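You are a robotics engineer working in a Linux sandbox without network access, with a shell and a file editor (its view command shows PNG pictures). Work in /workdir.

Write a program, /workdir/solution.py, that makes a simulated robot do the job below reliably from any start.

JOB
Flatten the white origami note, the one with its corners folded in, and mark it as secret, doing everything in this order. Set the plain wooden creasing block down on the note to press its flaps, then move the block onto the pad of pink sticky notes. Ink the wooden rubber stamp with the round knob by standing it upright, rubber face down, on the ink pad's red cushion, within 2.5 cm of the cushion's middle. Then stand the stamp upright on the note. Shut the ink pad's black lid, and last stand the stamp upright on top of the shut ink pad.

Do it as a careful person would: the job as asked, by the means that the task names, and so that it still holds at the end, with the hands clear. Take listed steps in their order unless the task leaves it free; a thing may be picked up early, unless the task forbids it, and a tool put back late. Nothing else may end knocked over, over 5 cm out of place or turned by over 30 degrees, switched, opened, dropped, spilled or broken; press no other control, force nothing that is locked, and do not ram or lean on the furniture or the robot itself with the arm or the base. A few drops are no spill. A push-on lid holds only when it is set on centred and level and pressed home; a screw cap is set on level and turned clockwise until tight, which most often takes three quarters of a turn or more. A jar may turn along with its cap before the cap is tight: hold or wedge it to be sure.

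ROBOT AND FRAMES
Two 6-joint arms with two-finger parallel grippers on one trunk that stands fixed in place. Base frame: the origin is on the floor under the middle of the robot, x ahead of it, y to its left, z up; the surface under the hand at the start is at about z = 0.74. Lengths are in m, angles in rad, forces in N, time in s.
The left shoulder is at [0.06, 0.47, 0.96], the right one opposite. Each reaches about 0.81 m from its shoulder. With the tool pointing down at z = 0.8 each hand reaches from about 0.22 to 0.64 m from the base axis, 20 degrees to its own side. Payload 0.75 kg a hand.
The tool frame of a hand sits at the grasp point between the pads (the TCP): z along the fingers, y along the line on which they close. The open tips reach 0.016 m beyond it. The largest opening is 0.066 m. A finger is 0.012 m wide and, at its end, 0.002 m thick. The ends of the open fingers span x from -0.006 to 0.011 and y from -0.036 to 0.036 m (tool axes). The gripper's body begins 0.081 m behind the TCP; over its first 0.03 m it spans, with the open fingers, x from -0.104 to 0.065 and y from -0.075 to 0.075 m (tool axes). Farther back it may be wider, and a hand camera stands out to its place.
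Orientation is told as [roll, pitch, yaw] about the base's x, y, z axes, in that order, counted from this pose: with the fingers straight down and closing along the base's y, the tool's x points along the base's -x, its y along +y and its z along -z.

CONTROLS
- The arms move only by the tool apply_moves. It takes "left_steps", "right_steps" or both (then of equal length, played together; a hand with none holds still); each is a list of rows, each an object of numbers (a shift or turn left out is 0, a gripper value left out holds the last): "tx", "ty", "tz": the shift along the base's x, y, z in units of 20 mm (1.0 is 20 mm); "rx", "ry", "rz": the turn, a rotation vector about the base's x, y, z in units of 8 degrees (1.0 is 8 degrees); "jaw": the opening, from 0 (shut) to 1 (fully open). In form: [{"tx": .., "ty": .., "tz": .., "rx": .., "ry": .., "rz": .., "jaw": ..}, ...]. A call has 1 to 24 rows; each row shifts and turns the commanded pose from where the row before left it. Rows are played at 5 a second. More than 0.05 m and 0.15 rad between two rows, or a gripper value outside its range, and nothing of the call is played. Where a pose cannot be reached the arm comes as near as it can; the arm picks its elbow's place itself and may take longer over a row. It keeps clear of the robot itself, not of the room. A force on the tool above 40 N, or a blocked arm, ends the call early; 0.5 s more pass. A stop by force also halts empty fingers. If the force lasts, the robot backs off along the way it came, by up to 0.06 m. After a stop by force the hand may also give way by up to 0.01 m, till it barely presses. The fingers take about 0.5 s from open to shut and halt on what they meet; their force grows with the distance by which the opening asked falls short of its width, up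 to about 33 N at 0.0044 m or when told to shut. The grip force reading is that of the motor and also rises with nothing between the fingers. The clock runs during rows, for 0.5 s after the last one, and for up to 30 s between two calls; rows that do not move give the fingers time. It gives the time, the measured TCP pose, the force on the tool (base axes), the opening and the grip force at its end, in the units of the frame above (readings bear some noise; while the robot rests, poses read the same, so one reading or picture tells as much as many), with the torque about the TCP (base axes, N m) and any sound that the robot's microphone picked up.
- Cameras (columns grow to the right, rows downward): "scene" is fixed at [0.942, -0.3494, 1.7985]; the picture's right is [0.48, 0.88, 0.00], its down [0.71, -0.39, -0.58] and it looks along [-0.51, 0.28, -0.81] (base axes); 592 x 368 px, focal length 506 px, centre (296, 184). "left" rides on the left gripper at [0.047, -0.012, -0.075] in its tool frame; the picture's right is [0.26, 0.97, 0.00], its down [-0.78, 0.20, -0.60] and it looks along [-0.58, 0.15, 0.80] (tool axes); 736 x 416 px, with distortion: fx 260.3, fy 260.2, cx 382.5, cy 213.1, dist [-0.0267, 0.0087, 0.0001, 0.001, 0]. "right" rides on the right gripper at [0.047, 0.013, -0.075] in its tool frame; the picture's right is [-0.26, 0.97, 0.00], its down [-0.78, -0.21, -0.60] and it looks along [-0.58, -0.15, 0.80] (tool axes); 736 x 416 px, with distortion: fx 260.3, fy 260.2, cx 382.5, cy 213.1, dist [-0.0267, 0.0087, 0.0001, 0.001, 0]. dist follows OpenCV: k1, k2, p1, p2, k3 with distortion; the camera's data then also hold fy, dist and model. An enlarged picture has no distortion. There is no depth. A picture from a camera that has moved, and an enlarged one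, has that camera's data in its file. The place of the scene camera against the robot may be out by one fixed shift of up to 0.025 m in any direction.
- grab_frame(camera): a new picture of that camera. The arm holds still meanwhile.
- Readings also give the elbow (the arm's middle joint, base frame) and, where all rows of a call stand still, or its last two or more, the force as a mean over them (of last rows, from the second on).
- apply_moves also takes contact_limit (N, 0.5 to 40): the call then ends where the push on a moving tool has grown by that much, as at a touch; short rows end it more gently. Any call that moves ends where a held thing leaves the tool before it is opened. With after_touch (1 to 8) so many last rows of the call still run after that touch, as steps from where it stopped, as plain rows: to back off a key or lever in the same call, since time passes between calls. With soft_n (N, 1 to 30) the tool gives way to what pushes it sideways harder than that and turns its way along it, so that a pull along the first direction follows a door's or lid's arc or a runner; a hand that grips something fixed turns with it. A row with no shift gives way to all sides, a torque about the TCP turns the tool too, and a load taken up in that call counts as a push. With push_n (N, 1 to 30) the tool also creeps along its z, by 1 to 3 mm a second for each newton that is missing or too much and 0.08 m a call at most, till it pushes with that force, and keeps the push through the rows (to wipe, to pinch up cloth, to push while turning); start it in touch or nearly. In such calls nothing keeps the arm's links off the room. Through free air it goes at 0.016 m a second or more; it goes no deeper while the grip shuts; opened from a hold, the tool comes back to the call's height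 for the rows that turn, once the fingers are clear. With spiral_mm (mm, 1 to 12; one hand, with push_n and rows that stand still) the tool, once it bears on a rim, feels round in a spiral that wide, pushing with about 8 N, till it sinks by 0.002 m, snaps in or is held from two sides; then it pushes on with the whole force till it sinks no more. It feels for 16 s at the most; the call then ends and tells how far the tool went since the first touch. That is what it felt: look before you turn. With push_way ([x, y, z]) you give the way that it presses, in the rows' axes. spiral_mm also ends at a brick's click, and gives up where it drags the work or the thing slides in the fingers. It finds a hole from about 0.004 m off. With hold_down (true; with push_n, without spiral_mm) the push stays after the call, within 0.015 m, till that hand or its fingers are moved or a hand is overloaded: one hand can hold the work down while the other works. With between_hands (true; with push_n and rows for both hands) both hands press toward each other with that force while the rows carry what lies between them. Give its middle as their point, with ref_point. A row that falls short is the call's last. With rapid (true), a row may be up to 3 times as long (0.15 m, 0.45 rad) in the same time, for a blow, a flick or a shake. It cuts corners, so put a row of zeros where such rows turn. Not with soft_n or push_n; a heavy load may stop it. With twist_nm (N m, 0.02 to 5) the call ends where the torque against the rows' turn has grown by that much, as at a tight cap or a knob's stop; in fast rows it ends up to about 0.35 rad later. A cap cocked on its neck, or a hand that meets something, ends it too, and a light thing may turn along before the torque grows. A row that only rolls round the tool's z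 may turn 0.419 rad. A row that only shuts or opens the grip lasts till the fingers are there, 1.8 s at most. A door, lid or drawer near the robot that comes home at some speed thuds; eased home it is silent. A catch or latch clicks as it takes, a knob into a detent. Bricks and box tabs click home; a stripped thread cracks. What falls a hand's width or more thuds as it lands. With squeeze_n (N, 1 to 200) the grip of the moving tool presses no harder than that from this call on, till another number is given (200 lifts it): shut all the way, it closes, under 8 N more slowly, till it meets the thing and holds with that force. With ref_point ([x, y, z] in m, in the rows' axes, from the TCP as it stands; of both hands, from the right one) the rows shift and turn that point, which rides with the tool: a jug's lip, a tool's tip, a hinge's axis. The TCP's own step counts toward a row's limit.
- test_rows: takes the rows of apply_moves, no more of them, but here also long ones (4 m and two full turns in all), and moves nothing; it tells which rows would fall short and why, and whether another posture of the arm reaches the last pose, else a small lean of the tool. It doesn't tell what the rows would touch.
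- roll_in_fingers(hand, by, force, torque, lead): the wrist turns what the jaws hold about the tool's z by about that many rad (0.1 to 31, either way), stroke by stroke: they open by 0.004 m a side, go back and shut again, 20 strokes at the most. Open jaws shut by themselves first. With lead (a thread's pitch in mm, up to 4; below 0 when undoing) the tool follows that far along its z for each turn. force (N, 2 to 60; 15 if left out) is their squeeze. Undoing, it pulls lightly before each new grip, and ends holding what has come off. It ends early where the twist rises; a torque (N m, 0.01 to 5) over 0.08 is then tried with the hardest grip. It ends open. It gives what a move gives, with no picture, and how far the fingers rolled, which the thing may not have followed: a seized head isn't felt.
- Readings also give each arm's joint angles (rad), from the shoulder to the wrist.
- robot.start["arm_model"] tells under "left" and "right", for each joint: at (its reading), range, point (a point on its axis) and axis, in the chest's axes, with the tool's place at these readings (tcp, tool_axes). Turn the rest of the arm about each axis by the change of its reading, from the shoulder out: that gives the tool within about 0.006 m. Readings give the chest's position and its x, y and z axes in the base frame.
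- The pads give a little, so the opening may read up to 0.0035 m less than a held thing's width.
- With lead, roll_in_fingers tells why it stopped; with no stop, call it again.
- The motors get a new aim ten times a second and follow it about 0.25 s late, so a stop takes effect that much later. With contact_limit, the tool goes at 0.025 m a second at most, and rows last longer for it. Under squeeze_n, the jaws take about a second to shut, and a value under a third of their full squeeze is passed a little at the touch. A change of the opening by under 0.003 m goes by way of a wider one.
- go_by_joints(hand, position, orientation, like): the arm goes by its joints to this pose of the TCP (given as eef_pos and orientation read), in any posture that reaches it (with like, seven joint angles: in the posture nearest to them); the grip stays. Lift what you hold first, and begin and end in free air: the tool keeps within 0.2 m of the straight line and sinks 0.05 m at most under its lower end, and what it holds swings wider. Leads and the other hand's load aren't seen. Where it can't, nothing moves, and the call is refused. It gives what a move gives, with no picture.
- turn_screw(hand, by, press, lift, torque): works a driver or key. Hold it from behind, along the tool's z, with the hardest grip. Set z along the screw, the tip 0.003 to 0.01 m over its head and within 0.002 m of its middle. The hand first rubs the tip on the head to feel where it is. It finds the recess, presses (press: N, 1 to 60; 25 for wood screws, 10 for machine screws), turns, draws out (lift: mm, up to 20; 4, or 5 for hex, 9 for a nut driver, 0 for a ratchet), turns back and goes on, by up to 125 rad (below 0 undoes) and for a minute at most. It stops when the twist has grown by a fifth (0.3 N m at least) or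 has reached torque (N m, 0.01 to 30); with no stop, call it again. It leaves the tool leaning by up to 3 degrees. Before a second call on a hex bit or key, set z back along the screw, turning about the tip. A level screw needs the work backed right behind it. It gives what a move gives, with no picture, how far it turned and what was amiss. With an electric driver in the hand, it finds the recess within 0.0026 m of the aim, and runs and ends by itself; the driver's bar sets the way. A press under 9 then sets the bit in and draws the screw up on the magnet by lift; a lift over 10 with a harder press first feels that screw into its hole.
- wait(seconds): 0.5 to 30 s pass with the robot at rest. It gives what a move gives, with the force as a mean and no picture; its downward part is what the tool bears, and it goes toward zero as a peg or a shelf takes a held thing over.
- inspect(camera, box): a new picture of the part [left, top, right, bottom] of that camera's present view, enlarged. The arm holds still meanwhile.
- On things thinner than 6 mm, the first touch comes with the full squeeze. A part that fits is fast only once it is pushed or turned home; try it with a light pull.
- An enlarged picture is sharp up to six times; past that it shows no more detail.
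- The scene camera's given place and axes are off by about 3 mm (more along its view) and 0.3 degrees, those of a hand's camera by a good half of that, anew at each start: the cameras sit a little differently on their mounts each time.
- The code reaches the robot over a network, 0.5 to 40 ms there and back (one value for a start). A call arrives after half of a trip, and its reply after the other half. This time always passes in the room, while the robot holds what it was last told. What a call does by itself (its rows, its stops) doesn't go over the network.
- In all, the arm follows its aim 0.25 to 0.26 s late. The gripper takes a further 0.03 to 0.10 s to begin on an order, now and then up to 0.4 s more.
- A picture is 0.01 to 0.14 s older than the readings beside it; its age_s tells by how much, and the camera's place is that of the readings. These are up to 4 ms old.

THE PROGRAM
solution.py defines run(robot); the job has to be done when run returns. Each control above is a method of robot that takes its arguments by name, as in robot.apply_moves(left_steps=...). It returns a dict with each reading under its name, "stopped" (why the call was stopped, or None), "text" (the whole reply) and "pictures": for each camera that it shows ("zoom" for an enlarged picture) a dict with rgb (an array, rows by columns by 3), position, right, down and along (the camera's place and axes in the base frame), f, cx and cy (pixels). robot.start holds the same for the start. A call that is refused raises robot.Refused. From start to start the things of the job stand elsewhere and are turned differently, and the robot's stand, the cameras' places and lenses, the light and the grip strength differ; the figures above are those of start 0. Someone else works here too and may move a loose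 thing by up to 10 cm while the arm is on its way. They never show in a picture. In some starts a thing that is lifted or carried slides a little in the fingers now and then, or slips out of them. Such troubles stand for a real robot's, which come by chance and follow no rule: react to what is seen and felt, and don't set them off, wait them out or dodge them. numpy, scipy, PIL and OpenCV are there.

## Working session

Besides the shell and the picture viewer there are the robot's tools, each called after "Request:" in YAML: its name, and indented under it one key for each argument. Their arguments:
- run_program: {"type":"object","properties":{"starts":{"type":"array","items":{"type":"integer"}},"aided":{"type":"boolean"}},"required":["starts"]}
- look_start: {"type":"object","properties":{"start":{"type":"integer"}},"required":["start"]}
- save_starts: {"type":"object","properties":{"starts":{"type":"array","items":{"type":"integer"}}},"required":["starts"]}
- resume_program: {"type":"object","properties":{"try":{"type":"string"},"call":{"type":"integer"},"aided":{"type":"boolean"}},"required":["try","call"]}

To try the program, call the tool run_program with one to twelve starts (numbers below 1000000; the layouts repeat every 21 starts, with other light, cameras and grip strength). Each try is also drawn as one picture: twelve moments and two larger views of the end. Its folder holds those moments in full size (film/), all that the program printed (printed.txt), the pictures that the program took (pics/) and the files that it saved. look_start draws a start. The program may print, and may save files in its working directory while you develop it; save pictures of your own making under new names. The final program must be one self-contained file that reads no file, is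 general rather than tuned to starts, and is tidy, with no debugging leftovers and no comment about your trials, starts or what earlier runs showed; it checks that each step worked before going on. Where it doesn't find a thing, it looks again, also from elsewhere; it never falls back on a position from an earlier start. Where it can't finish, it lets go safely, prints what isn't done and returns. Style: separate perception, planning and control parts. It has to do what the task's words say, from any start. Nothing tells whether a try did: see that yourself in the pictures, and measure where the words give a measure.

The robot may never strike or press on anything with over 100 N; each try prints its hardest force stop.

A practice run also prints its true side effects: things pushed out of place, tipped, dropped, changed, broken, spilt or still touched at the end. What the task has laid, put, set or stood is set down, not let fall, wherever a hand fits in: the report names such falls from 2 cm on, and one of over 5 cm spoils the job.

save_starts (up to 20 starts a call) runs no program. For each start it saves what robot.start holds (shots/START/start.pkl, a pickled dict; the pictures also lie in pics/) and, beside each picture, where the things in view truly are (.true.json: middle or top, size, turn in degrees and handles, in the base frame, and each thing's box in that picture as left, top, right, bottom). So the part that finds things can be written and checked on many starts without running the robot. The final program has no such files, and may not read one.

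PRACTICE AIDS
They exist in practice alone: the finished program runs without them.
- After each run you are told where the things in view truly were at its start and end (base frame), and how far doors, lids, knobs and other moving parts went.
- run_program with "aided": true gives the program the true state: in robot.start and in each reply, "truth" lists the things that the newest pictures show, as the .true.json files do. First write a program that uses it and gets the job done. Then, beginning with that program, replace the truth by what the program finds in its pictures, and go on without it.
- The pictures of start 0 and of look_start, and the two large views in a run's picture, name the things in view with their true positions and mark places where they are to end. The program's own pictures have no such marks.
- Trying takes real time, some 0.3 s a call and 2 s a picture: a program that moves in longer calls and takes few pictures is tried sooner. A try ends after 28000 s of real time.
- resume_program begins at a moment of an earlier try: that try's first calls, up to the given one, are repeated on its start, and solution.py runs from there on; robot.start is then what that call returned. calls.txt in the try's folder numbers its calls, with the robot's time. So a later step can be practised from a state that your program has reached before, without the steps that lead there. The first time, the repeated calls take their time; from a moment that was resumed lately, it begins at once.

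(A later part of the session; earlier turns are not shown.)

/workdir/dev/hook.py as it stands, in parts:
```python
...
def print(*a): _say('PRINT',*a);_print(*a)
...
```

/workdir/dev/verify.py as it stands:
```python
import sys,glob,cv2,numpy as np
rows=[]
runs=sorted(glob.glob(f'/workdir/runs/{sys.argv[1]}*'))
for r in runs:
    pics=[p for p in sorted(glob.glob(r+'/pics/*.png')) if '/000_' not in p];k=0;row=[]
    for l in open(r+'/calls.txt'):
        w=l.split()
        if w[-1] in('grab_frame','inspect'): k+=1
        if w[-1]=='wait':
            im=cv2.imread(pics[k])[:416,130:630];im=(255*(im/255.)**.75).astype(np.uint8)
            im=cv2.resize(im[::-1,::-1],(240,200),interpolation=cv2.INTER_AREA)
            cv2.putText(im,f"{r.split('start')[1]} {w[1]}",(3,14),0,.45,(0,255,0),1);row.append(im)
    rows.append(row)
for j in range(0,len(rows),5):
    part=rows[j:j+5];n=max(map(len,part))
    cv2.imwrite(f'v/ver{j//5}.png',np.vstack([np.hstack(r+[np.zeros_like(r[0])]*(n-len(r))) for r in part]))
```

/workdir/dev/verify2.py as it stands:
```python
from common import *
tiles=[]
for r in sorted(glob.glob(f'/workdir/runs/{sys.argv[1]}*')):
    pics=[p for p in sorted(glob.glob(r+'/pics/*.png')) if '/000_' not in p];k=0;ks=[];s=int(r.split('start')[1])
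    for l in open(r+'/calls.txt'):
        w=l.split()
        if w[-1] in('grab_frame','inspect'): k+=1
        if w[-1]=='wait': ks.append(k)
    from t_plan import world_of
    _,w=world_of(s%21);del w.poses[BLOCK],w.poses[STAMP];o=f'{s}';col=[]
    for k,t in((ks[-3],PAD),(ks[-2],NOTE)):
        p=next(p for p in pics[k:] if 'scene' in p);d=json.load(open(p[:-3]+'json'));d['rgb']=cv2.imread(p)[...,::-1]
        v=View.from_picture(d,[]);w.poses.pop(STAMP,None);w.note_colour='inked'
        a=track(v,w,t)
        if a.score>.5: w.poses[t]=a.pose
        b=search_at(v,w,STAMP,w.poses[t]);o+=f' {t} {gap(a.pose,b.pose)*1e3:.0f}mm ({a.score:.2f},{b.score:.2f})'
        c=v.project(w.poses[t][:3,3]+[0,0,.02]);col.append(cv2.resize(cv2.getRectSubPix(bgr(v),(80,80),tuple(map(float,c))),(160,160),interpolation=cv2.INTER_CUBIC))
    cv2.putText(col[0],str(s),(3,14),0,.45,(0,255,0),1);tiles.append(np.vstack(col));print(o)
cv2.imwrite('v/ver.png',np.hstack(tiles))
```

Request:
run_program:
  starts: [191,200,201,202,203,204,205,206,207,208,209]

```text
start 191: the program ran to its end; ended at 329 s after 262 calls; force stops 0; side effects: none; picture: runs/070_start191/film.png
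truly, at the start (base frame, m): creasing block middle [0.508, -0.272, 0.752], turned 65.0 degrees; folded note middle [0.283, -0.1, 0.744], its own corners [[0.296, -0.068, 0.761], [0.279, -0.134, 0.76], [0.257, -0.237, 0.752], [0.327, 0.033, 0.751]], 58% lying open; sticky notes middle [0.28, 0.154, 0.745], turned 67.0 degrees; rubber stamp middle [0.446, -0.241, 0.777], turned -135.0 degrees; ink pad middle [0.532, -0.008, 0.746], turned -21.0 degrees; ink pad lid middle [0.55, 0.038, 0.784], turned to 100.1 degrees (shut 0.0, open 178.0); pencil middle [0.366, -0.381, 0.827], turned -134.0 degrees; colored pencil middle [0.361, -0.387, 0.826], turned -135.0 degrees; colored pencil middle [0.355, -0.393, 0.827], turned -136.0 degrees; pencil pot middle [0.348, -0.374, 0.788], turned -135.0 degrees; eraser middle [0.319, -0.407, 0.749], turned -79.0 degrees; tape spool middle [0.298, -0.455, 0.784], turned -65.0 degrees; tape roll middle [0.296, -0.451, 0.783], turned -65.0 degrees; tape dispenser middle [0.297, -0.455, 0.768], turned -65.0 degrees; pen cap middle [0.251, -0.45, 0.745], turned 157.0 degrees
truly, at the end (base frame, m): creasing block middle [0.278, 0.151, 0.762], turned -111.0 degrees; folded note middle [0.292, -0.102, 0.744], its own corners [[0.307, -0.071, 0.761], [0.285, -0.135, 0.76], [0.254, -0.236, 0.751], [0.346, 0.028, 0.751]], 58% lying open; sticky notes middle [0.28, 0.154, 0.745], turned 67.0 degrees; rubber stamp middle [0.536, -0.009, 0.794], turned -127.0 degrees; ink pad middle [0.536, -0.008, 0.746], turned -21.0 degrees; ink pad lid middle [0.535, -0.009, 0.755], turned to -0.0 degrees (shut 0.0, open 178.0); used-up tape core middle [0.237, -0.619, 0.749], turned -135.0 degrees; tape spool middle [0.298, -0.455, 0.784], turned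 -65.0 degrees; tape roll middle [0.296, -0.451, 0.783], turned -65.0 degrees; tape dispenser middle [0.297, -0.455, 0.768], turned -65.0 degrees; colored pencil middle [0.355, -0.393, 0.827], turned -136.0 degrees; colored pencil middle [0.361, -0.387, 0.826], turned -135.0 degrees; pen cap middle [0.251, -0.45, 0.745], turned 157.0 degrees; pencil middle [0.366, -0.381, 0.827], turned -134.0 degrees; eraser middle [0.319, -0.407, 0.749], turned -79.0 degrees; pencil pot middle [0.348, -0.374, 0.788], turned -135.0 degrees
truly, parts that move: ink pad lid turns from 0 (shut) to 178 (open) degrees: 100.1 at the start, -0 to 100.2 on the way, -0 at the end; crayon case lid turns from 0 (shut) to 115 (open) degrees: -0 at the start, -0 to -0 on the way, -0 at the end; hole punch lever turns from 0 (shut) to 27 (open) degrees: -0 at the start, -0 to -0 on the way, -0 at the end

start 200: the program ran to its end; ended at 273 s after 229 calls; force stops 0; side effects: none; picture: runs/070_start200/film.png
truly, at the start (base frame, m): creasing block middle [0.342, -0.338, 0.752], turned -61.0 degrees; folded note middle [0.248, -0.135, 0.744], its own corners [[0.261, -0.103, 0.761], [0.244, -0.169, 0.76], [0.221, -0.272, 0.752], [0.291, -0.002, 0.751]], 58% lying open; sticky notes middle [0.31, 0.154, 0.745], turned -66.0 degrees; rubber stamp middle [0.549, -0.24, 0.777], turned -135.0 degrees; ink pad middle [0.499, 0.047, 0.746], turned 164.0 degrees; ink pad lid middle [0.485, -0.001, 0.784], turned to 100.1 degrees (shut 0.0, open 178.0); pencil middle [0.331, -0.417, 0.827], turned -134.0 degrees; colored pencil middle [0.326, -0.422, 0.826], turned -135.0 degrees; colored pencil middle [0.32, -0.428, 0.827], turned -136.0 degrees; pencil pot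 middle [0.313, -0.409, 0.788], turned -135.0 degrees; eraser middle [0.283, -0.443, 0.749], turned -79.0 degrees; tape spool middle [0.263, -0.491, 0.784], turned -65.0 degrees; tape roll middle [0.261, -0.487, 0.783], turned -65.0 degrees; tape dispenser middle [0.262, -0.49, 0.768], turned -65.0 degrees; pen cap middle [0.215, -0.486, 0.745], turned 157.0 degrees; letter sheet middle [0.597, 0.286, 0.74], its own corners [[0.566, 0.46, 0.74], [0.421, 0.3, 0.74], [0.629, 0.113, 0.74], [0.773, 0.273, 0.74]], 100% lying open
truly, at the end (base frame, m): creasing block middle [0.311, 0.149, 0.762], turned -109.0 degrees; folded note middle [0.243, -0.13, 0.744], its own corners [[0.256, -0.098, 0.761], [0.239, -0.164, 0.76], [0.216, -0.268, 0.752], [0.288, 0.003, 0.751]], 58% lying open; sticky notes middle [0.31, 0.154, 0.745], turned -66.0 degrees; rubber stamp middle [0.501, 0.047, 0.794], turned -16.0 degrees; ink pad middle [0.502, 0.047, 0.746], turned 164.0 degrees; ink pad lid middle [0.502, 0.048, 0.755], turned to -0.0 degrees (shut 0.0, open 178.0); colored pencil middle [0.32, -0.428, 0.827], turned -136.0 degrees; colored pencil middle [0.326, -0.422, 0.826], turned -135.0 degrees; pencil middle [0.331, -0.417, 0.827], turned -134.0 degrees; tape spool middle [0.263, -0.491, 0.784], turned -65.0 degrees; tape roll middle [0.261, -0.487, 0.783], turned -65.0 degrees; pencil pot middle [0.313, -0.409, 0.788], turned -135.0 degrees; tape dispenser middle [0.262, -0.49, 0.768], turned -65.0 degrees; eraser middle [0.283, -0.443, 0.749], turned -79.0 degrees; black pen middle [0.192, -0.54, 0.745], turned 157.0 degrees; used-up tape core middle [0.202, -0.654, 0.749], turned -135.0 degrees
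truly, parts that move: ink pad lid turns from 0 (shut) to 178 (open) degrees: 100.1 at the start, -0 to 100.2 on the way, -0 at the end; crayon case lid turns from 0 (shut) to 115 (open) degrees: -0 at the start, -0 to -0 on the way, -0 at the end; hole punch lever turns from 0 (shut) to 27 (open) degrees: -0 at the start, -0 to -0 on the way, -0 at the end; embosser lever turns from 0 (shut) to 18 (open) degrees: -0 at the start, -0 to -0 on the way, -0 at the end

start 201: the program ran to its end; ended at 272 s after 222 calls; force stops 0; side effects: none; picture: runs/070_start201/film.png
truly, at the start (base frame, m): creasing block middle [0.419, -0.304, 0.752], turned -172.0 degrees; folded note middle [0.283, -0.17, 0.744], its own corners [[0.296, -0.138, 0.761], [0.279, -0.204, 0.76], [0.257, -0.308, 0.752], [0.327, -0.037, 0.751]], 58% lying open; sticky notes middle [0.45, 0.125, 0.745], turned -89.0 degrees; rubber stamp middle [0.506, -0.262, 0.777], turned -135.0 degrees; ink pad middle [0.499, -0.009, 0.746], turned 21.0 degrees; ink pad lid middle [0.48, 0.038, 0.784], turned to 100.1 degrees (shut 0.0, open 178.0); pencil middle [0.367, -0.452, 0.827], turned -134.0 degrees; colored pencil middle [0.361, -0.458, 0.826], turned -135.0 degrees; colored pencil middle [0.355, -0.463, 0.827], turned -136.0 degrees; pencil pot middle [0.348, -0.445, 0.788], turned -135.0 degrees; eraser middle [0.319, -0.478, 0.749], turned -79.0 degrees; tape spool middle [0.298, -0.526, 0.784], turned -65.0 degrees; tape roll middle [0.296, -0.522, 0.783], turned -65.0 degrees; tape dispenser middle [0.297, -0.525, 0.768], turned -65.0 degrees; pen cap middle [0.251, -0.521, 0.745], turned 157.0 degrees
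truly, at the end (base frame, m): creasing block middle [0.453, 0.126, 0.762], turned -102.0 degrees; folded note middle [0.301, -0.172, 0.743], its own corners [[0.313, -0.14, 0.761], [0.297, -0.206, 0.76], [0.274, -0.309, 0.751], [0.344, -0.039, 0.751]], 58% lying open; sticky notes middle [0.45, 0.124, 0.745], turned -89.0 degrees; rubber stamp middle [0.494, -0.007, 0.794], turned -146.0 degrees; ink pad middle [0.495, -0.009, 0.746], turned 20.0 degrees; ink pad lid middle [0.495, -0.009, 0.755], turned to -0.0 degrees (shut 0.0, open 178.0); pencil middle [0.367, -0.452, 0.827], turned -134.0 degrees; colored pencil middle [0.355, -0.463, 0.827], turned -136.0 degrees; colored pencil middle [0.361, -0.458, 0.826], turned -135.0 degrees; pencil pot middle [0.348, -0.445, 0.788], turned -135.0 degrees; tape spool middle [0.298, -0.526, 0.784], turned -65.0 degrees; tape roll middle [0.296, -0.522, 0.783], turned -65.0 degrees; eraser middle [0.319, -0.478, 0.749], turned -79.0 degrees; tape dispenser middle [0.297, -0.525, 0.768], turned -65.0 degrees; black pen middle [0.228, -0.575, 0.745], turned 157.0 degrees; used-up tape core middle [0.237, -0.689, 0.749], turned -135.0 degrees
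truly, parts that move: ink pad lid turns from 0 (shut) to 178 (open) degrees: 100.1 at the start, -0 to 100.6 on the way, -0 at the end; crayon case lid turns from 0 (shut) to 115 (open) degrees: -0 at the start, -0 to -0 on the way, -0 at the end; hole punch lever turns from 0 (shut) to 27 (open) degrees: -0 at the start, -0 to -0 on the way, -0 at the end

start 202: the program ran to its end; ended at 268 s after 223 calls; force stops 0; side effects: none; picture: runs/070_start202/film.png
truly, at the start (base frame, m): creasing block middle [0.423, -0.361, 0.752], turned -112.0 degrees; folded note middle [0.248, -0.135, 0.744], its own corners [[0.261, -0.103, 0.761], [0.244, -0.169, 0.76], [0.221, -0.272, 0.752], [0.291, -0.002, 0.751]], 58% lying open; sticky notes middle [0.266, 0.136, 0.745], turned 31.0 degrees; rubber stamp middle [0.484, -0.224, 0.777], turned -135.0 degrees; ink pad middle [0.515, 0.011, 0.746], turned -46.0 degrees; ink pad lid middle [0.551, 0.046, 0.784], turned to 100.1 degrees (shut 0.0, open 178.0); pencil middle [0.331, -0.417, 0.827], turned -134.0 degrees; colored pencil middle [0.326, -0.422, 0.826], turned -135.0 degrees; colored pencil middle [0.32, -0.428, 0.827], turned -136.0 degrees; pencil pot middle [0.313, -0.409, 0.788], turned -135.0 degrees; eraser middle [0.283, -0.443, 0.749], turned -79.0 degrees; tape spool middle [0.263, -0.491, 0.784], turned -65.0 degrees; tape roll middle [0.261, -0.487, 0.783], turned -65.0 degrees; tape dispenser middle [0.262, -0.49, 0.768], turned -65.0 degrees; pen cap middle [0.215, -0.486, 0.745], turned 157.0 degrees; letter sheet middle [0.597, 0.286, 0.74], its own corners [[0.566, 0.46, 0.74], [0.421, 0.3, 0.74], [0.629, 0.113, 0.74], [0.773, 0.273, 0.74]], 100% lying open
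truly, at the end (base frame, m): creasing block middle [0.268, 0.132, 0.762], turned -105.0 degrees; folded note middle [0.255, -0.142, 0.743], its own corners [[0.268, -0.11, 0.761], [0.25, -0.176, 0.76], [0.227, -0.279, 0.751], [0.3, -0.01, 0.751]], 58% lying open; sticky notes middle [0.266, 0.135, 0.745], turned 31.0 degrees; rubber stamp middle [0.515, 0.011, 0.794], turned -178.0 degrees; ink pad middle [0.512, 0.009, 0.746], turned -45.0 degrees; ink pad lid middle [0.512, 0.009, 0.755], turned to -0.0 degrees (shut 0.0, open 178.0); pencil middle [0.331, -0.417, 0.827], turned -134.0 degrees; colored pencil middle [0.32, -0.428, 0.827], turned -136.0 degrees; colored pencil middle [0.326, -0.422, 0.826], turned -135.0 degrees; pencil pot middle [0.313, -0.409, 0.788], turned -135.0 degrees; tape spool middle [0.263, -0.491, 0.784], turned -65.0 degrees; tape roll middle [0.261, -0.487, 0.783], turned -65.0 degrees; eraser middle [0.283, -0.443, 0.749], turned -79.0 degrees; tape dispenser middle [0.262, -0.49, 0.768], turned -65.0 degrees; pen cap middle [0.215, -0.486, 0.745], turned 157.0 degrees; black pen middle [0.192, -0.54, 0.745], turned 157.0 degrees
truly, parts that move: ink pad lid turns from 0 (shut) to 178 (open) degrees: 100.1 at the start, -0 to 100.3 on the way, -0 at the end; crayon case lid turns from 0 (shut) to 115 (open) degrees: -0 at the start, -0 to -0 on the way, -0 at the end; hole punch lever turns from 0 (shut) to 27 (open) degrees: -0 at the start, -0 to -0 on the way, -0 at the end; embosser lever turns from 0 (shut) to 18 (open) degrees: -0 at the start, -0 to -0 on the way, -0 at the end

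start 203: the program ran to its end; ended at 270 s after 234 calls; force stops 0; side effects: none; picture: runs/070_start203/film.png
truly, at the start (base frame, m): creasing block middle [0.468, -0.312, 0.752], turned -140.0 degrees; folded note middle [0.283, -0.1, 0.744], its own corners [[0.296, -0.067, 0.761], [0.279, -0.134, 0.76], [0.257, -0.237, 0.752], [0.327, 0.033, 0.751]], 58% lying open; sticky notes middle [0.355, 0.147, 0.745], turned -11.0 degrees; rubber stamp middle [0.506, -0.108, 0.777], turned -135.0 degrees; ink pad middle [0.5, 0.104, 0.746], turned -93.0 degrees; ink pad lid middle [0.55, 0.101, 0.784], turned to 100.1 degrees (shut 0.0, open 178.0); pencil middle [0.367, -0.381, 0.827], turned -134.0 degrees; colored pencil middle [0.361, -0.387, 0.826], turned -135.0 degrees; colored pencil middle [0.355, -0.393, 0.827], turned -136.0 degrees; pencil pot middle [0.348, -0.374, 0.788], turned -135.0 degrees; eraser middle [0.319, -0.407, 0.749], turned -79.0 degrees; tape spool middle [0.298, -0.455, 0.784], turned -65.0 degrees; tape roll middle [0.296, -0.451, 0.783], turned -65.0 degrees; tape dispenser middle [0.297, -0.455, 0.768], turned -65.0 degrees; pen cap middle [0.251, -0.45, 0.745], turned 157.0 degrees
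truly, at the end (base frame, m): creasing block middle [0.353, 0.143, 0.762], turned -117.0 degrees; folded note middle [0.275, -0.092, 0.744], its own corners [[0.287, -0.06, 0.761], [0.272, -0.126, 0.76], [0.253, -0.23, 0.751], [0.315, 0.042, 0.751]], 59% lying open; sticky notes middle [0.359, 0.145, 0.745], turned -10.0 degrees; rubber stamp middle [0.502, 0.108, 0.794], turned 162.0 degrees; ink pad middle [0.502, 0.103, 0.746], turned -93.0 degrees; ink pad lid middle [0.501, 0.103, 0.755], turned to -0.0 degrees (shut 0.0, open 178.0); colored pencil middle [0.355, -0.393, 0.827], turned -136.0 degrees; colored pencil middle [0.361, -0.387, 0.826], turned -135.0 degrees; pencil middle [0.367, -0.381, 0.827], turned -134.0 degrees; pencil pot middle [0.348, -0.374, 0.788], turned -135.0 degrees; tape spool middle [0.298, -0.455, 0.784], turned -65.0 degrees; tape roll middle [0.296, -0.451, 0.783], turned -65.0 degrees; tape dispenser middle [0.297, -0.455, 0.768], turned -65.0 degrees; eraser middle [0.319, -0.407, 0.749], turned -79.0 degrees; used-up tape core middle [0.237, -0.619, 0.749], turned -135.0 degrees; letter sheet middle [0.633, 0.322, 0.74], its own corners [[0.601, 0.496, 0.74], [0.457, 0.335, 0.74], [0.664, 0.148, 0.74], [0.809, 0.309, 0.74]], 100% lying open
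truly, parts that move: ink pad lid turns from 0 (shut) to 178 (open) degrees: 100.1 at the start, -0 to 100.2 on the way, -0 at the end; crayon case lid turns from 0 (shut) to 115 (open) degrees: -0 at the start, -0 to -0 on the way, -0 at the end; hole punch lever turns from 0 (shut) to 27 (open) degrees: -0 at the start, -0 to -0 on the way, -0 at the end

start 204: the program ran to its end; ended at 278 s after 263 calls; force stops 0; side effects: none; picture: runs/070_start204/film.png
truly, at the start (base frame, m): creasing block middle [0.409, -0.209, 0.752], turned 17.0 degrees; folded note middle [0.319, -0.064, 0.744], its own corners [[0.331, -0.032, 0.761], [0.314, -0.098, 0.76], [0.292, -0.202, 0.752], [0.362, 0.069, 0.751]], 58% lying open; sticky notes middle [0.332, 0.202, 0.745], turned -141.0 degrees; rubber stamp middle [0.511, -0.184, 0.777], turned -135.0 degrees; ink pad middle [0.54, 0.067, 0.746], turned 27.0 degrees; ink pad lid middle [0.517, 0.111, 0.784], turned to 100.1 degrees (shut 0.0, open 178.0); pencil middle [0.402, -0.346, 0.827], turned -134.0 degrees; colored pencil middle [0.396, -0.352, 0.826], turned -135.0 degrees; colored pencil middle [0.39, -0.357, 0.827], turned -136.0 degrees; pencil pot middle [0.383, -0.339, 0.788], turned -135.0 degrees; eraser middle [0.354, -0.372, 0.749], turned -79.0 degrees; tape spool middle [0.333, -0.42, 0.784], turned -65.0 degrees; tape roll middle [0.332, -0.416, 0.783], turned -65.0 degrees; tape dispenser middle [0.333, -0.419, 0.768], turned -65.0 degrees; pen cap middle [0.286, -0.415, 0.745], turned 157.0 degrees; black pen middle [0.263, -0.469, 0.745], turned 157.0 degrees
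truly, at the end (base frame, m): creasing block middle [0.332, 0.201, 0.762], turned 68.0 degrees; folded note middle [0.317, -0.06, 0.744], its own corners [[0.33, -0.029, 0.761], [0.312, -0.095, 0.76], [0.289, -0.198, 0.751], [0.362, 0.072, 0.751]], 58% lying open; sticky notes middle [0.333, 0.202, 0.745], turned -141.0 degrees; rubber stamp middle [0.539, 0.066, 0.794], turned -169.0 degrees; ink pad middle [0.542, 0.063, 0.746], turned 27.0 degrees; ink pad lid middle [0.542, 0.063, 0.755], turned to -0.0 degrees (shut 0.0, open 178.0); colored pencil middle [0.39, -0.357, 0.827], turned -136.0 degrees; colored pencil middle [0.396, -0.352, 0.826], turned -135.0 degrees; pencil middle [0.402, -0.346, 0.827], turned -134.0 degrees; tape spool middle [0.333, -0.42, 0.784], turned -65.0 degrees; tape roll middle [0.332, -0.416, 0.783], turned -65.0 degrees; pencil pot middle [0.383, -0.339, 0.788], turned -135.0 degrees; tape dispenser middle [0.333, -0.419, 0.768], turned -65.0 degrees; eraser middle [0.354, -0.372, 0.749], turned -79.0 degrees; pen cap middle [0.286, -0.415, 0.745], turned 157.0 degrees; black pen middle [0.263, -0.469, 0.745], turned 157.0 degrees
truly, parts that move: ink pad lid turns from 0 (shut) to 178 (open) degrees: 100.1 at the start, -0 to 100.2 on the way, -0 at the end; crayon case lid turns from 0 (shut) to 115 (open) degrees: -0 at the start, -0 to -0 on the way, -0 at the end; hole punch lever turns from 0 (shut) to 27 (open) degrees: -0 at the start, -0 to -0 on the way, -0 at the end

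start 205: the program ran to its end; ended at 266 s after 265 calls; force stops 0; side effects: none; picture: runs/070_start205/film.png
truly, at the start (base frame, m): creasing block middle [0.484, -0.252, 0.752], turned 49.0 degrees; folded note middle [0.283, -0.17, 0.744], its own corners [[0.296, -0.138, 0.761], [0.279, -0.204, 0.76], [0.257, -0.308, 0.752], [0.327, -0.037, 0.751]], 58% lying open; sticky notes middle [0.474, 0.062, 0.745], turned -112.0 degrees; rubber stamp middle [0.547, -0.142, 0.777], turned -135.0 degrees; ink pad middle [0.576, -0.002, 0.746], turned -155.0 degrees; ink pad lid middle [0.598, -0.047, 0.784], turned to 100.1 degrees (shut 0.0, open 178.0); pencil middle [0.367, -0.452, 0.827], turned -134.0 degrees; colored pencil middle [0.361, -0.458, 0.826], turned -135.0 degrees; colored pencil middle [0.355, -0.463, 0.827], turned -136.0 degrees; pencil pot middle [0.348, -0.445, 0.788], turned -135.0 degrees; eraser middle [0.319, -0.478, 0.749], turned -79.0 degrees; tape spool middle [0.298, -0.526, 0.784], turned -65.0 degrees; tape roll middle [0.296, -0.522, 0.783], turned -65.0 degrees; tape dispenser middle [0.297, -0.525, 0.768], turned -65.0 degrees; letter sheet middle [0.633, 0.251, 0.74], its own corners [[0.601, 0.425, 0.74], [0.457, 0.264, 0.74], [0.664, 0.077, 0.74], [0.809, 0.238, 0.74]], 100% lying open; pen cap middle [0.251, -0.521, 0.745], turned 157.0 degrees
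truly, at the end (base frame, m): creasing block middle [0.469, 0.065, 0.762], turned -155.0 degrees; folded note middle [0.288, -0.167, 0.744], its own corners [[0.302, -0.135, 0.761], [0.283, -0.201, 0.76], [0.257, -0.303, 0.751], [0.336, -0.035, 0.751]], 58% lying open; sticky notes middle [0.474, 0.062, 0.745], turned -112.0 degrees; rubber stamp middle [0.573, 0.006, 0.794], turned 56.0 degrees; ink pad middle [0.579, 0.002, 0.746], turned -155.0 degrees; ink pad lid middle [0.578, 0.003, 0.755], turned to -0.0 degrees (shut 0.0, open 178.0); pencil middle [0.367, -0.452, 0.827], turned -134.0 degrees; colored pencil middle [0.355, -0.463, 0.827], turned -136.0 degrees; colored pencil middle [0.361, -0.458, 0.826], turned -135.0 degrees; pencil pot middle [0.348, -0.445, 0.788], turned -135.0 degrees; tape spool middle [0.298, -0.526, 0.784], turned -65.0 degrees; tape roll middle [0.296, -0.522, 0.783], turned -65.0 degrees; eraser middle [0.319, -0.478, 0.749], turned -79.0 degrees; tape dispenser middle [0.297, -0.525, 0.768], turned -65.0 degrees; used-up tape core middle [0.237, -0.689, 0.749], turned -135.0 degrees; letter sheet middle [0.633, 0.251, 0.74], its own corners [[0.601, 0.425, 0.74], [0.457, 0.264, 0.74], [0.664, 0.077, 0.74], [0.809, 0.238, 0.74]], 100% lying open
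truly, parts that move: ink pad lid turns from 0 (shut) to 178 (open) degrees: 100.1 at the start, -0 to 100.3 on the way, -0 at the end; crayon case lid turns from 0 (shut) to 115 (open) degrees: -0 at the start, -0 to -0 on the way, -0 at the end; hole punch lever turns from 0 (shut) to 27 (open) degrees: -0 at the start, -0 to -0 on the way, -0 at the end; embosser lever turns from 0 (shut) to 18 (open) degrees: -0 at the start, -0 to -0 on the way, -0 at the end

start 206: the program ran to its end; ended at 281 s after 248 calls; force stops 0; side effects: none; picture: runs/070_start206/film.png
truly, at the start (base frame, m): creasing block middle [0.464, -0.287, 0.752], turned 177.0 degrees; folded note middle [0.319, -0.064, 0.744], its own corners [[0.331, -0.032, 0.761], [0.314, -0.098, 0.76], [0.292, -0.202, 0.752], [0.362, 0.069, 0.751]], 58% lying open; sticky notes middle [0.349, 0.19, 0.745], turned 89.0 degrees; rubber stamp middle [0.584, -0.163, 0.777], turned -135.0 degrees; ink pad middle [0.559, 0.046, 0.746], turned -30.0 degrees; ink pad lid middle [0.584, 0.09, 0.784], turned to 100.1 degrees (shut 0.0, open 178.0); pencil middle [0.402, -0.346, 0.827], turned -134.0 degrees; colored pencil middle [0.396, -0.352, 0.826], turned -135.0 degrees; colored pencil middle [0.39, -0.357, 0.827], turned -136.0 degrees; pencil pot middle [0.383, -0.339, 0.788], turned -135.0 degrees; tape spool middle [0.333, -0.42, 0.784], turned -65.0 degrees; tape roll middle [0.332, -0.416, 0.783], turned -65.0 degrees; eraser middle [0.354, -0.372, 0.749], turned -79.0 degrees; tape dispenser middle [0.333, -0.419, 0.768], turned -65.0 degrees; pen cap middle [0.286, -0.415, 0.745], turned 157.0 degrees; letter sheet middle [0.668, 0.357, 0.74], its own corners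 [[0.637, 0.531, 0.74], [0.492, 0.37, 0.74], [0.7, 0.184, 0.74], [0.844, 0.344, 0.74]], 100% lying open
truly, at the end (base frame, m): creasing block middle [0.35, 0.187, 0.762], turned -106.0 degrees; folded note middle [0.312, -0.06, 0.744], its own corners [[0.324, -0.027, 0.761], [0.309, -0.094, 0.76], [0.289, -0.198, 0.752], [0.353, 0.074, 0.751]], 58% lying open; sticky notes middle [0.35, 0.189, 0.745], turned 89.0 degrees; rubber stamp middle [0.558, 0.046, 0.794], turned -14.0 degrees; ink pad middle [0.563, 0.046, 0.746], turned -30.0 degrees; ink pad lid middle [0.562, 0.046, 0.755], turned to -0.0 degrees (shut 0.0, open 178.0); tape spool middle [0.333, -0.42, 0.784], turned -65.0 degrees; tape roll middle [0.332, -0.416, 0.783], turned -65.0 degrees; colored pencil middle [0.39, -0.357, 0.827], turned -136.0 degrees; colored pencil middle [0.396, -0.352, 0.826], turned -135.0 degrees; pencil middle [0.402, -0.346, 0.827], turned -134.0 degrees; tape dispenser middle [0.333, -0.419, 0.768], turned -65.0 degrees; black pen middle [0.263, -0.469, 0.745], turned 157.0 degrees; pencil pot middle [0.383, -0.339, 0.788], turned -135.0 degrees; used-up tape core middle [0.272, -0.583, 0.749], turned -135.0 degrees; eraser middle [0.354, -0.372, 0.749], turned -79.0 degrees
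truly, parts that move: ink pad lid turns from 0 (shut) to 178 (open) degrees: 100.1 at the start, -0 to 100.2 on the way, -0 at the end; hole punch lever turns from 0 (shut) to 27 (open) degrees: -0 at the start, -0 to -0 on the way, -0 at the end; crayon case lid turns from 0 (shut) to 115 (open) degrees: -0 at the start, -0 to -0 on the way, -0 at the end; embosser lever turns from 0 (shut) to 18 (open) degrees: -0 at the start, -0 to -0 on the way, -0 at the end

start 207: the program ran to its end; ended at 259 s after 220 calls; force stops 0; side effects: none; picture: runs/070_start207/film.png
truly, at the start (base frame, m): creasing block middle [0.419, -0.271, 0.752], turned -2.0 degrees; folded note middle [0.319, -0.135, 0.744], its own corners [[0.331, -0.103, 0.761], [0.314, -0.169, 0.76], [0.292, -0.272, 0.752], [0.362, -0.002, 0.751]], 58% lying open; sticky notes middle [0.411, 0.079, 0.745], turned -21.0 degrees; rubber stamp middle [0.538, -0.158, 0.777], turned -135.0 degrees; ink pad middle [0.584, -0.02, 0.746], turned -29.0 degrees; ink pad lid middle [0.608, 0.024, 0.784], turned to 100.1 degrees (shut 0.0, open 178.0); pencil middle [0.402, -0.417, 0.827], turned -134.0 degrees; colored pencil middle [0.396, -0.422, 0.826], turned -135.0 degrees; colored pencil middle [0.39, -0.428, 0.827], turned -136.0 degrees; pencil pot middle [0.383, -0.409, 0.788], turned -135.0 degrees; eraser middle [0.354, -0.443, 0.749], turned -79.0 degrees; tape spool middle [0.333, -0.491, 0.784], turned -65.0 degrees; tape roll middle [0.332, -0.487, 0.783], turned -65.0 degrees; letter sheet middle [0.668, 0.287, 0.74], its own corners [[0.637, 0.46, 0.74], [0.492, 0.3, 0.74], [0.7, 0.113, 0.74], [0.844, 0.273, 0.74]], 100% lying open; tape dispenser middle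 [0.333, -0.49, 0.768], turned -65.0 degrees; pen cap middle [0.286, -0.486, 0.745], turned 157.0 degrees
truly, at the end (base frame, m): creasing block middle [0.415, 0.085, 0.762], turned -141.0 degrees; folded note middle [0.322, -0.146, 0.744], its own corners [[0.336, -0.114, 0.761], [0.316, -0.18, 0.76], [0.289, -0.282, 0.751], [0.371, -0.015, 0.751]], 59% lying open; sticky notes middle [0.411, 0.079, 0.745], turned -21.0 degrees; rubber stamp middle [0.581, -0.023, 0.794], turned 2.0 degrees; ink pad middle [0.584, -0.022, 0.746], turned -29.0 degrees; ink pad lid middle [0.583, -0.022, 0.755], turned to -0.0 degrees (shut 0.0, open 178.0); colored pencil middle [0.39, -0.428, 0.827], turned -136.0 degrees; colored pencil middle [0.396, -0.422, 0.826], turned -135.0 degrees; pencil middle [0.402, -0.417, 0.827], turned -134.0 degrees; pencil pot middle [0.383, -0.409, 0.788], turned -135.0 degrees; tape spool middle [0.333, -0.491, 0.784], turned -65.0 degrees; tape roll middle [0.332, -0.487, 0.783], turned -65.0 degrees; eraser middle [0.354, -0.443, 0.749], turned -79.0 degrees; tape dispenser middle [0.333, -0.49, 0.768], turned -65.0 degrees; pen cap middle [0.286, -0.486, 0.745], turned 157.0 degrees; black pen middle [0.263, -0.54, 0.745], turned 157.0 degrees
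truly, parts that move: ink pad lid turns from 0 (shut) to 178 (open) degrees: 100.1 at the start, -0 to 100.2 on the way, -0 at the end; crayon case lid turns from 0 (shut) to 115 (open) degrees: -0 at the start, -0 to -0 on the way, -0 at the end; hole punch lever turns from 0 (shut) to 27 (open) degrees: -0 at the start, -0 to -0 on the way, -0 at the end; embosser lever turns from 0 (shut) to 18 (open) degrees: -0 at the start, -0 to -0 on the way, -0 at the end

start 208: the program ran to its end; ended at 435 s after 313 calls; force stops 0; side effects: none; picture: runs/070_start208/film.png
truly, at the start (base frame, m): creasing block middle [0.416, -0.274, 0.752], turned 171.0 degrees; folded note middle [0.283, -0.1, 0.744], its own corners [[0.296, -0.068, 0.761], [0.279, -0.134, 0.76], [0.257, -0.237, 0.752], [0.327, 0.033, 0.751]], 58% lying open; sticky notes middle [0.356, 0.127, 0.745], turned 69.0 degrees; rubber stamp middle [0.494, -0.18, 0.777], turned -135.0 degrees; ink pad middle [0.485, 0.02, 0.746], turned 119.0 degrees; ink pad lid middle [0.441, -0.004, 0.784], turned to 100.1 degrees (shut 0.0, open 178.0); pencil middle [0.366, -0.381, 0.827], turned -134.0 degrees; colored pencil middle [0.361, -0.387, 0.826], turned -135.0 degrees; colored pencil middle [0.355, -0.393, 0.827], turned -136.0 degrees; pencil pot middle [0.348, -0.374, 0.788], turned -135.0 degrees; eraser middle [0.319, -0.407, 0.749], turned -79.0 degrees; tape spool middle [0.298, -0.455, 0.784], turned -65.0 degrees; tape roll middle [0.296, -0.451, 0.783], turned -65.0 degrees; tape dispenser middle [0.297, -0.455, 0.768], turned -65.0 degrees; pen cap middle [0.251, -0.45, 0.745], turned 157.0 degrees; black pen middle [0.228, -0.505, 0.745], turned 157.0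 degrees
truly, at the end (base frame, m): creasing block middle [0.357, 0.125, 0.762], turned -111.0 degrees; folded note middle [0.294, -0.097, 0.743], its own corners [[0.307, -0.065, 0.761], [0.291, -0.132, 0.76], [0.27, -0.235, 0.751], [0.336, 0.036, 0.751]], 58% lying open; sticky notes middle [0.356, 0.127, 0.745], turned 69.0 degrees; rubber stamp middle [0.488, 0.019, 0.794], turned 165.0 degrees; ink pad middle [0.49, 0.016, 0.746], turned 119.0 degrees; ink pad lid middle [0.491, 0.017, 0.755], turned to -0.0 degrees (shut 0.0, open 178.0); colored pencil middle [0.355, -0.393, 0.827], turned -135.0 degrees; colored pencil middle [0.361, -0.387, 0.826], turned -135.0 degrees; pencil middle [0.366, -0.381, 0.827], turned -134.0 degrees; pencil pot middle [0.348, -0.374, 0.788], turned -135.0 degrees; tape spool middle [0.298, -0.455, 0.784], turned -65.0 degrees; tape roll middle [0.296, -0.451, 0.783], turned -65.0 degrees; tape dispenser middle [0.297, -0.455, 0.768], turned -65.0 degrees; eraser middle [0.319, -0.407, 0.749], turned -79.0 degrees; pen cap middle [0.251, -0.45, 0.745], turned 157.0 degrees; black pen middle [0.228, -0.505, 0.745], turned 157.0 degrees
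truly, parts that move: ink pad lid turns from 0 (shut) to 178 (open) degrees: 100.1 at the start, -0 to 100.2 on the way, -0 at the end; crayon case lid turns from 0 (shut) to 115 (open) degrees: -0 at the start, -0 to -0 on the way, -0 at the end; hole punch lever turns from 0 (shut) to 27 (open) degrees: -0 at the start, -0 to -0 on the way, -0 at the end
Trying again, as a move was stopped in row 6 (right hand): the held thing left the tool.

start 209: the program ran to its end; ended at 324 s after 302 calls; force stops 0; side effects: none; picture: runs/070_start209/film.png
truly, at the start (base frame, m): creasing block middle [0.474, -0.289, 0.752], turned -98.0 degrees; folded note middle [0.354, -0.1, 0.744], its own corners [[0.367, -0.068, 0.761], [0.35, -0.134, 0.76], [0.327, -0.237, 0.752], [0.398, 0.033, 0.751]], 58% lying open; sticky notes middle [0.438, 0.232, 0.745], turned 158.0 degrees; rubber stamp middle [0.582, -0.111, 0.777], turned -135.0 degrees; ink pad middle [0.584, 0.013, 0.746], turned 142.0 degrees; ink pad lid middle [0.553, -0.027, 0.784], turned to 100.1 degrees (shut 0.0, open 178.0); pencil middle [0.437, -0.381, 0.827], turned -134.0 degrees; colored pencil middle [0.432, -0.387, 0.826], turned -135.0 degrees; colored pencil middle [0.426, -0.393, 0.827], turned -136.0 degrees; pencil pot middle [0.419, -0.374, 0.788], turned -135.0 degrees; eraser middle [0.389, -0.407, 0.749], turned -79.0 degrees; tape spool middle [0.369, -0.455, 0.784], turned -65.0 degrees; tape roll middle [0.367, -0.451, 0.783], turned -65.0 degrees; tape dispenser middle [0.368, -0.455, 0.768], turned -65.0 degrees; pen cap middle [0.321, -0.45, 0.745], turned 157.0 degrees; letter sheet middle [0.704, 0.322, 0.74], its own corners [[0.672, 0.495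, 0.74], [0.528, 0.335, 0.74], [0.735, 0.148, 0.74], [0.88, 0.308, 0.74]], 100% lying open
truly, at the end (base frame, m): creasing block middle [0.44, 0.235, 0.762], turned -112.0 degrees; folded note middle [0.353, -0.095, 0.744], its own corners [[0.367, -0.063, 0.761], [0.349, -0.129, 0.76], [0.325, -0.232, 0.751], [0.399, 0.038, 0.751]], 58% lying open; sticky notes middle [0.438, 0.232, 0.745], turned 158.0 degrees; rubber stamp middle [0.58, 0.008, 0.794], turned 156.0 degrees; ink pad middle [0.586, 0.012, 0.746], turned 141.0 degrees; ink pad lid middle [0.587, 0.012, 0.755], turned to -0.0 degrees (shut 0.0, open 178.0); colored pencil middle [0.426, -0.393, 0.827], turned -136.0 degrees; colored pencil middle [0.432, -0.387, 0.826], turned -135.0 degrees; pencil middle [0.437, -0.381, 0.827], turned -134.0 degrees; tape spool middle [0.369, -0.455, 0.784], turned -65.0 degrees; tape roll middle [0.367, -0.451, 0.783], turned -65.0 degrees; pencil pot middle [0.419, -0.374, 0.788], turned -135.0 degrees; tape dispenser middle [0.368, -0.455, 0.768], turned -65.0 degrees; eraser middle [0.389, -0.407, 0.749], turned -79.0 degrees; pen cap middle [0.321, -0.45, 0.745], turned 157.0 degrees; black pen middle [0.298, -0.505, 0.745], turned 157.0 degrees
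truly, parts that move: ink pad lid turns from 0 (shut) to 178 (open) degrees: 100.1 at the start, -0 to 100.2 on the way, -0 at the end; crayon case lid turns from 0 (shut) to 115 (open) degrees: -0 at the start, -0 to -0 on the way, -0 at the end; hole punch lever turns from 0 (shut) to 27 (open) degrees: -0 at the start, -0 to -0 on the way, -0 at the end
Trying again, as the rubber stamp has moved.
```

```bash
cd /workdir/dev; export OPENBLAS_NUM_THREADS=1; sed -i 's/range(0,len(rows),5)/range(0,len(rows),6)/; s/rows\[j:j+5\]/rows[j:j+6]/; s/j\/\/5/j\/\/6/; s/(240,200)/(200,166)/' verify.py; python3 verify.py 070; python3 verify2.py 070
```

```text
191 ink pad 3mm (0.92,1.01) folded note 13mm (1.00,0.77)
200 ink pad 15mm (0.76,0.28) folded note 1mm (1.02,0.97)
201 ink pad 5mm (0.90,0.84) folded note 12mm (0.92,0.69)
202 ink pad 1mm (0.78,0.87) folded note 11mm (1.04,0.84)
203 ink pad 6mm (0.89,1.04) folded note 15mm (0.94,0.76)
204 ink pad 3mm (0.92,0.91) folded note 5mm (0.98,0.68)
205 ink pad 20mm (0.94,0.90) folded note 2mm (0.93,0.75)
206 ink pad 3mm (0.81,0.15) folded note 8mm (0.96,0.93)
207 ink pad 7mm (0.71,0.42) folded note 8mm (0.83,0.86)
208 ink pad 1mm (0.98,0.98) folded note 12mm (1.02,0.60)
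209 ink pad 3mm (0.85,0.91) folded note 14mm (0.89,0.78)
```

View /workdir/dev/v/ver0.png

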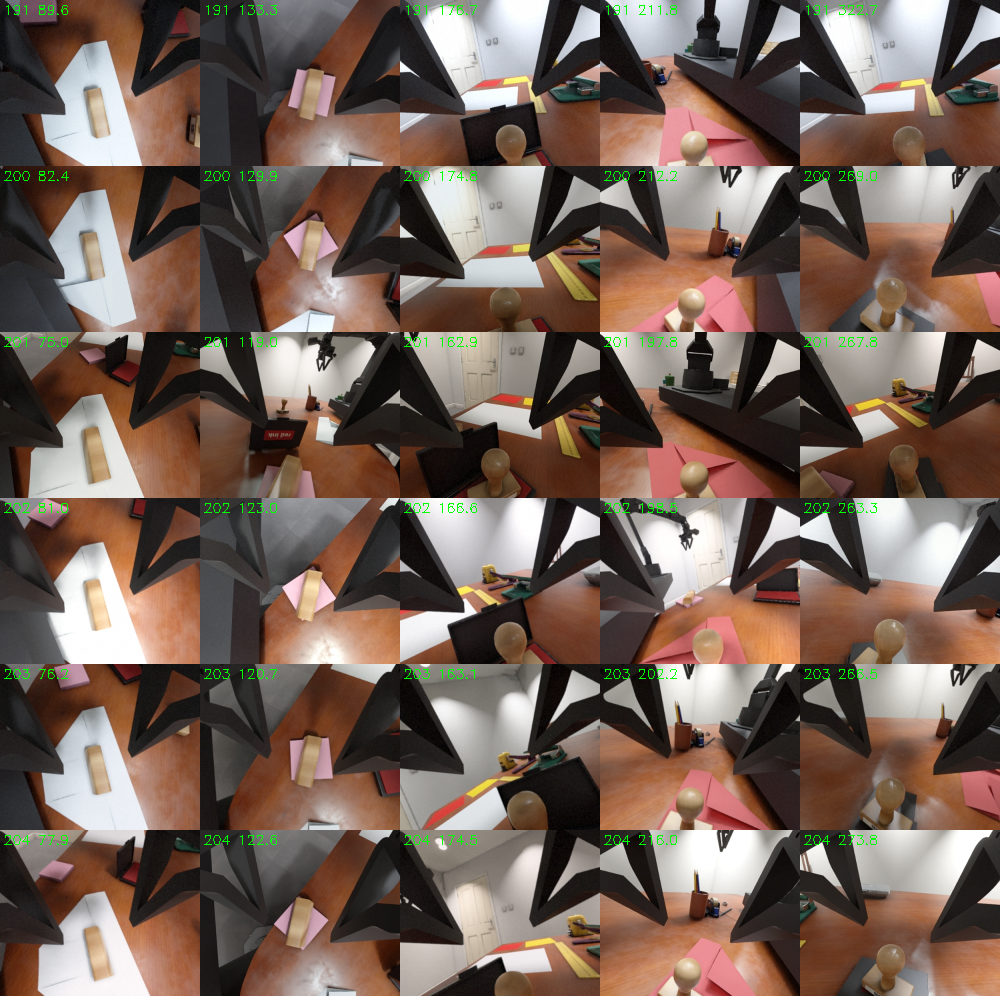

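View /workdir/dev/v/ver1.png

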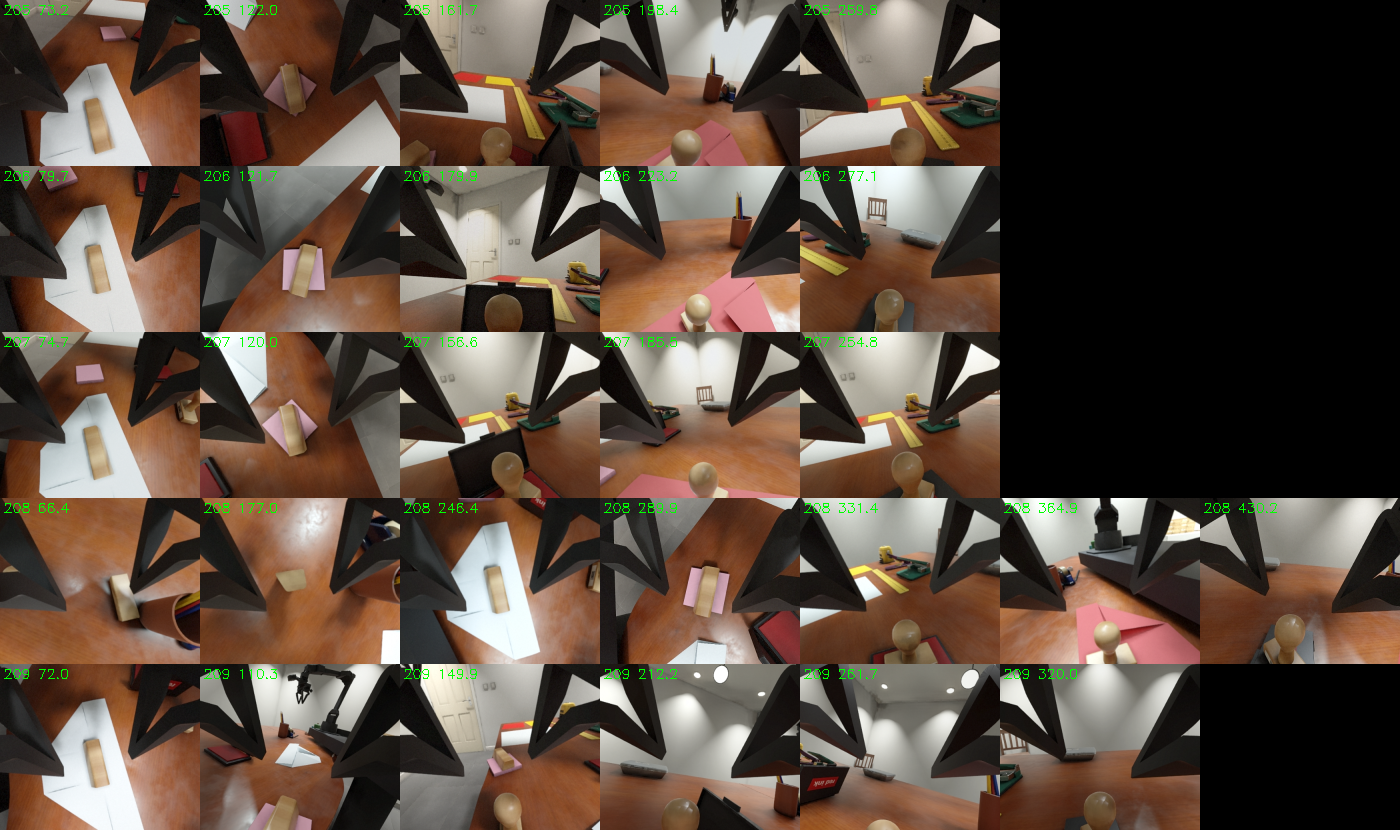

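View /workdir/dev/v/ver.png

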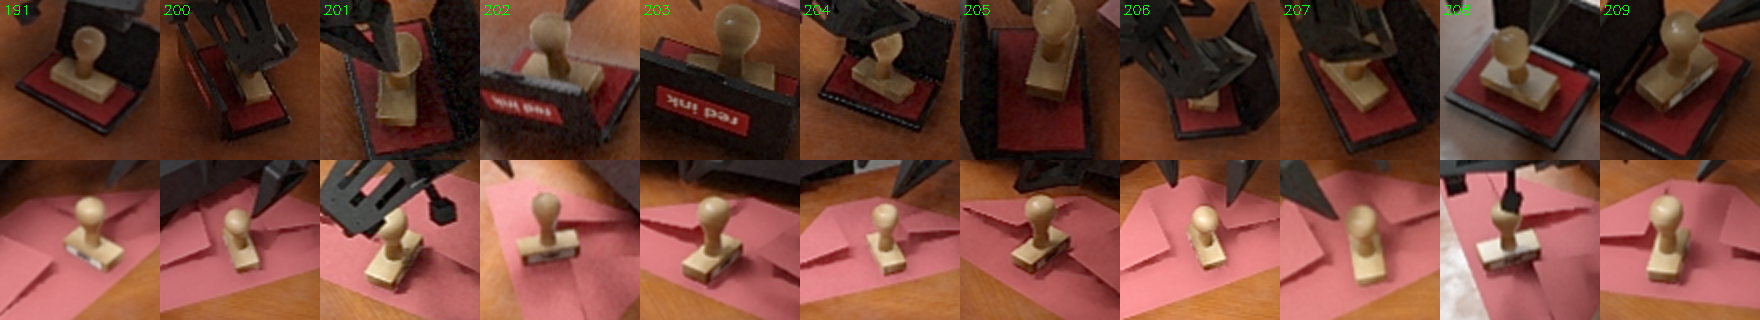

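```bash
cd /workdir && cmp solution.py dev/final_070.py && echo same && wc -l solution.py && python -c "import solution; print(solution.run)" && grep -nE "open\(|truth|pickle|imwrite|\.save\(|start [0-9]|try [0-9]|earlier run" solution.py; ls; ls -t */ -d | head
```

```text
same
2000 solution.py
<function run at 0x7f5048c59d00>
build.sh
dev
pics
runs
shots
solution.py
src
start0
dev/
runs/
src/
shots/
pics/
start0/
```

```bash
cd /workdir && find . -name "ver*.png" -newermt "2000-01-01" | head; find /tmp -maxdepth 2 -name "ver*.png" | head
```

```text
./dev/v/ver0.png
./dev/v/ver2.png
./dev/v/ver1.png
./dev/v/ver.pngfind: ‘/tmp/bash_tool_8cc2ca94-267e-4279-9c49-2dadf27ed54f’: Permission denied
```

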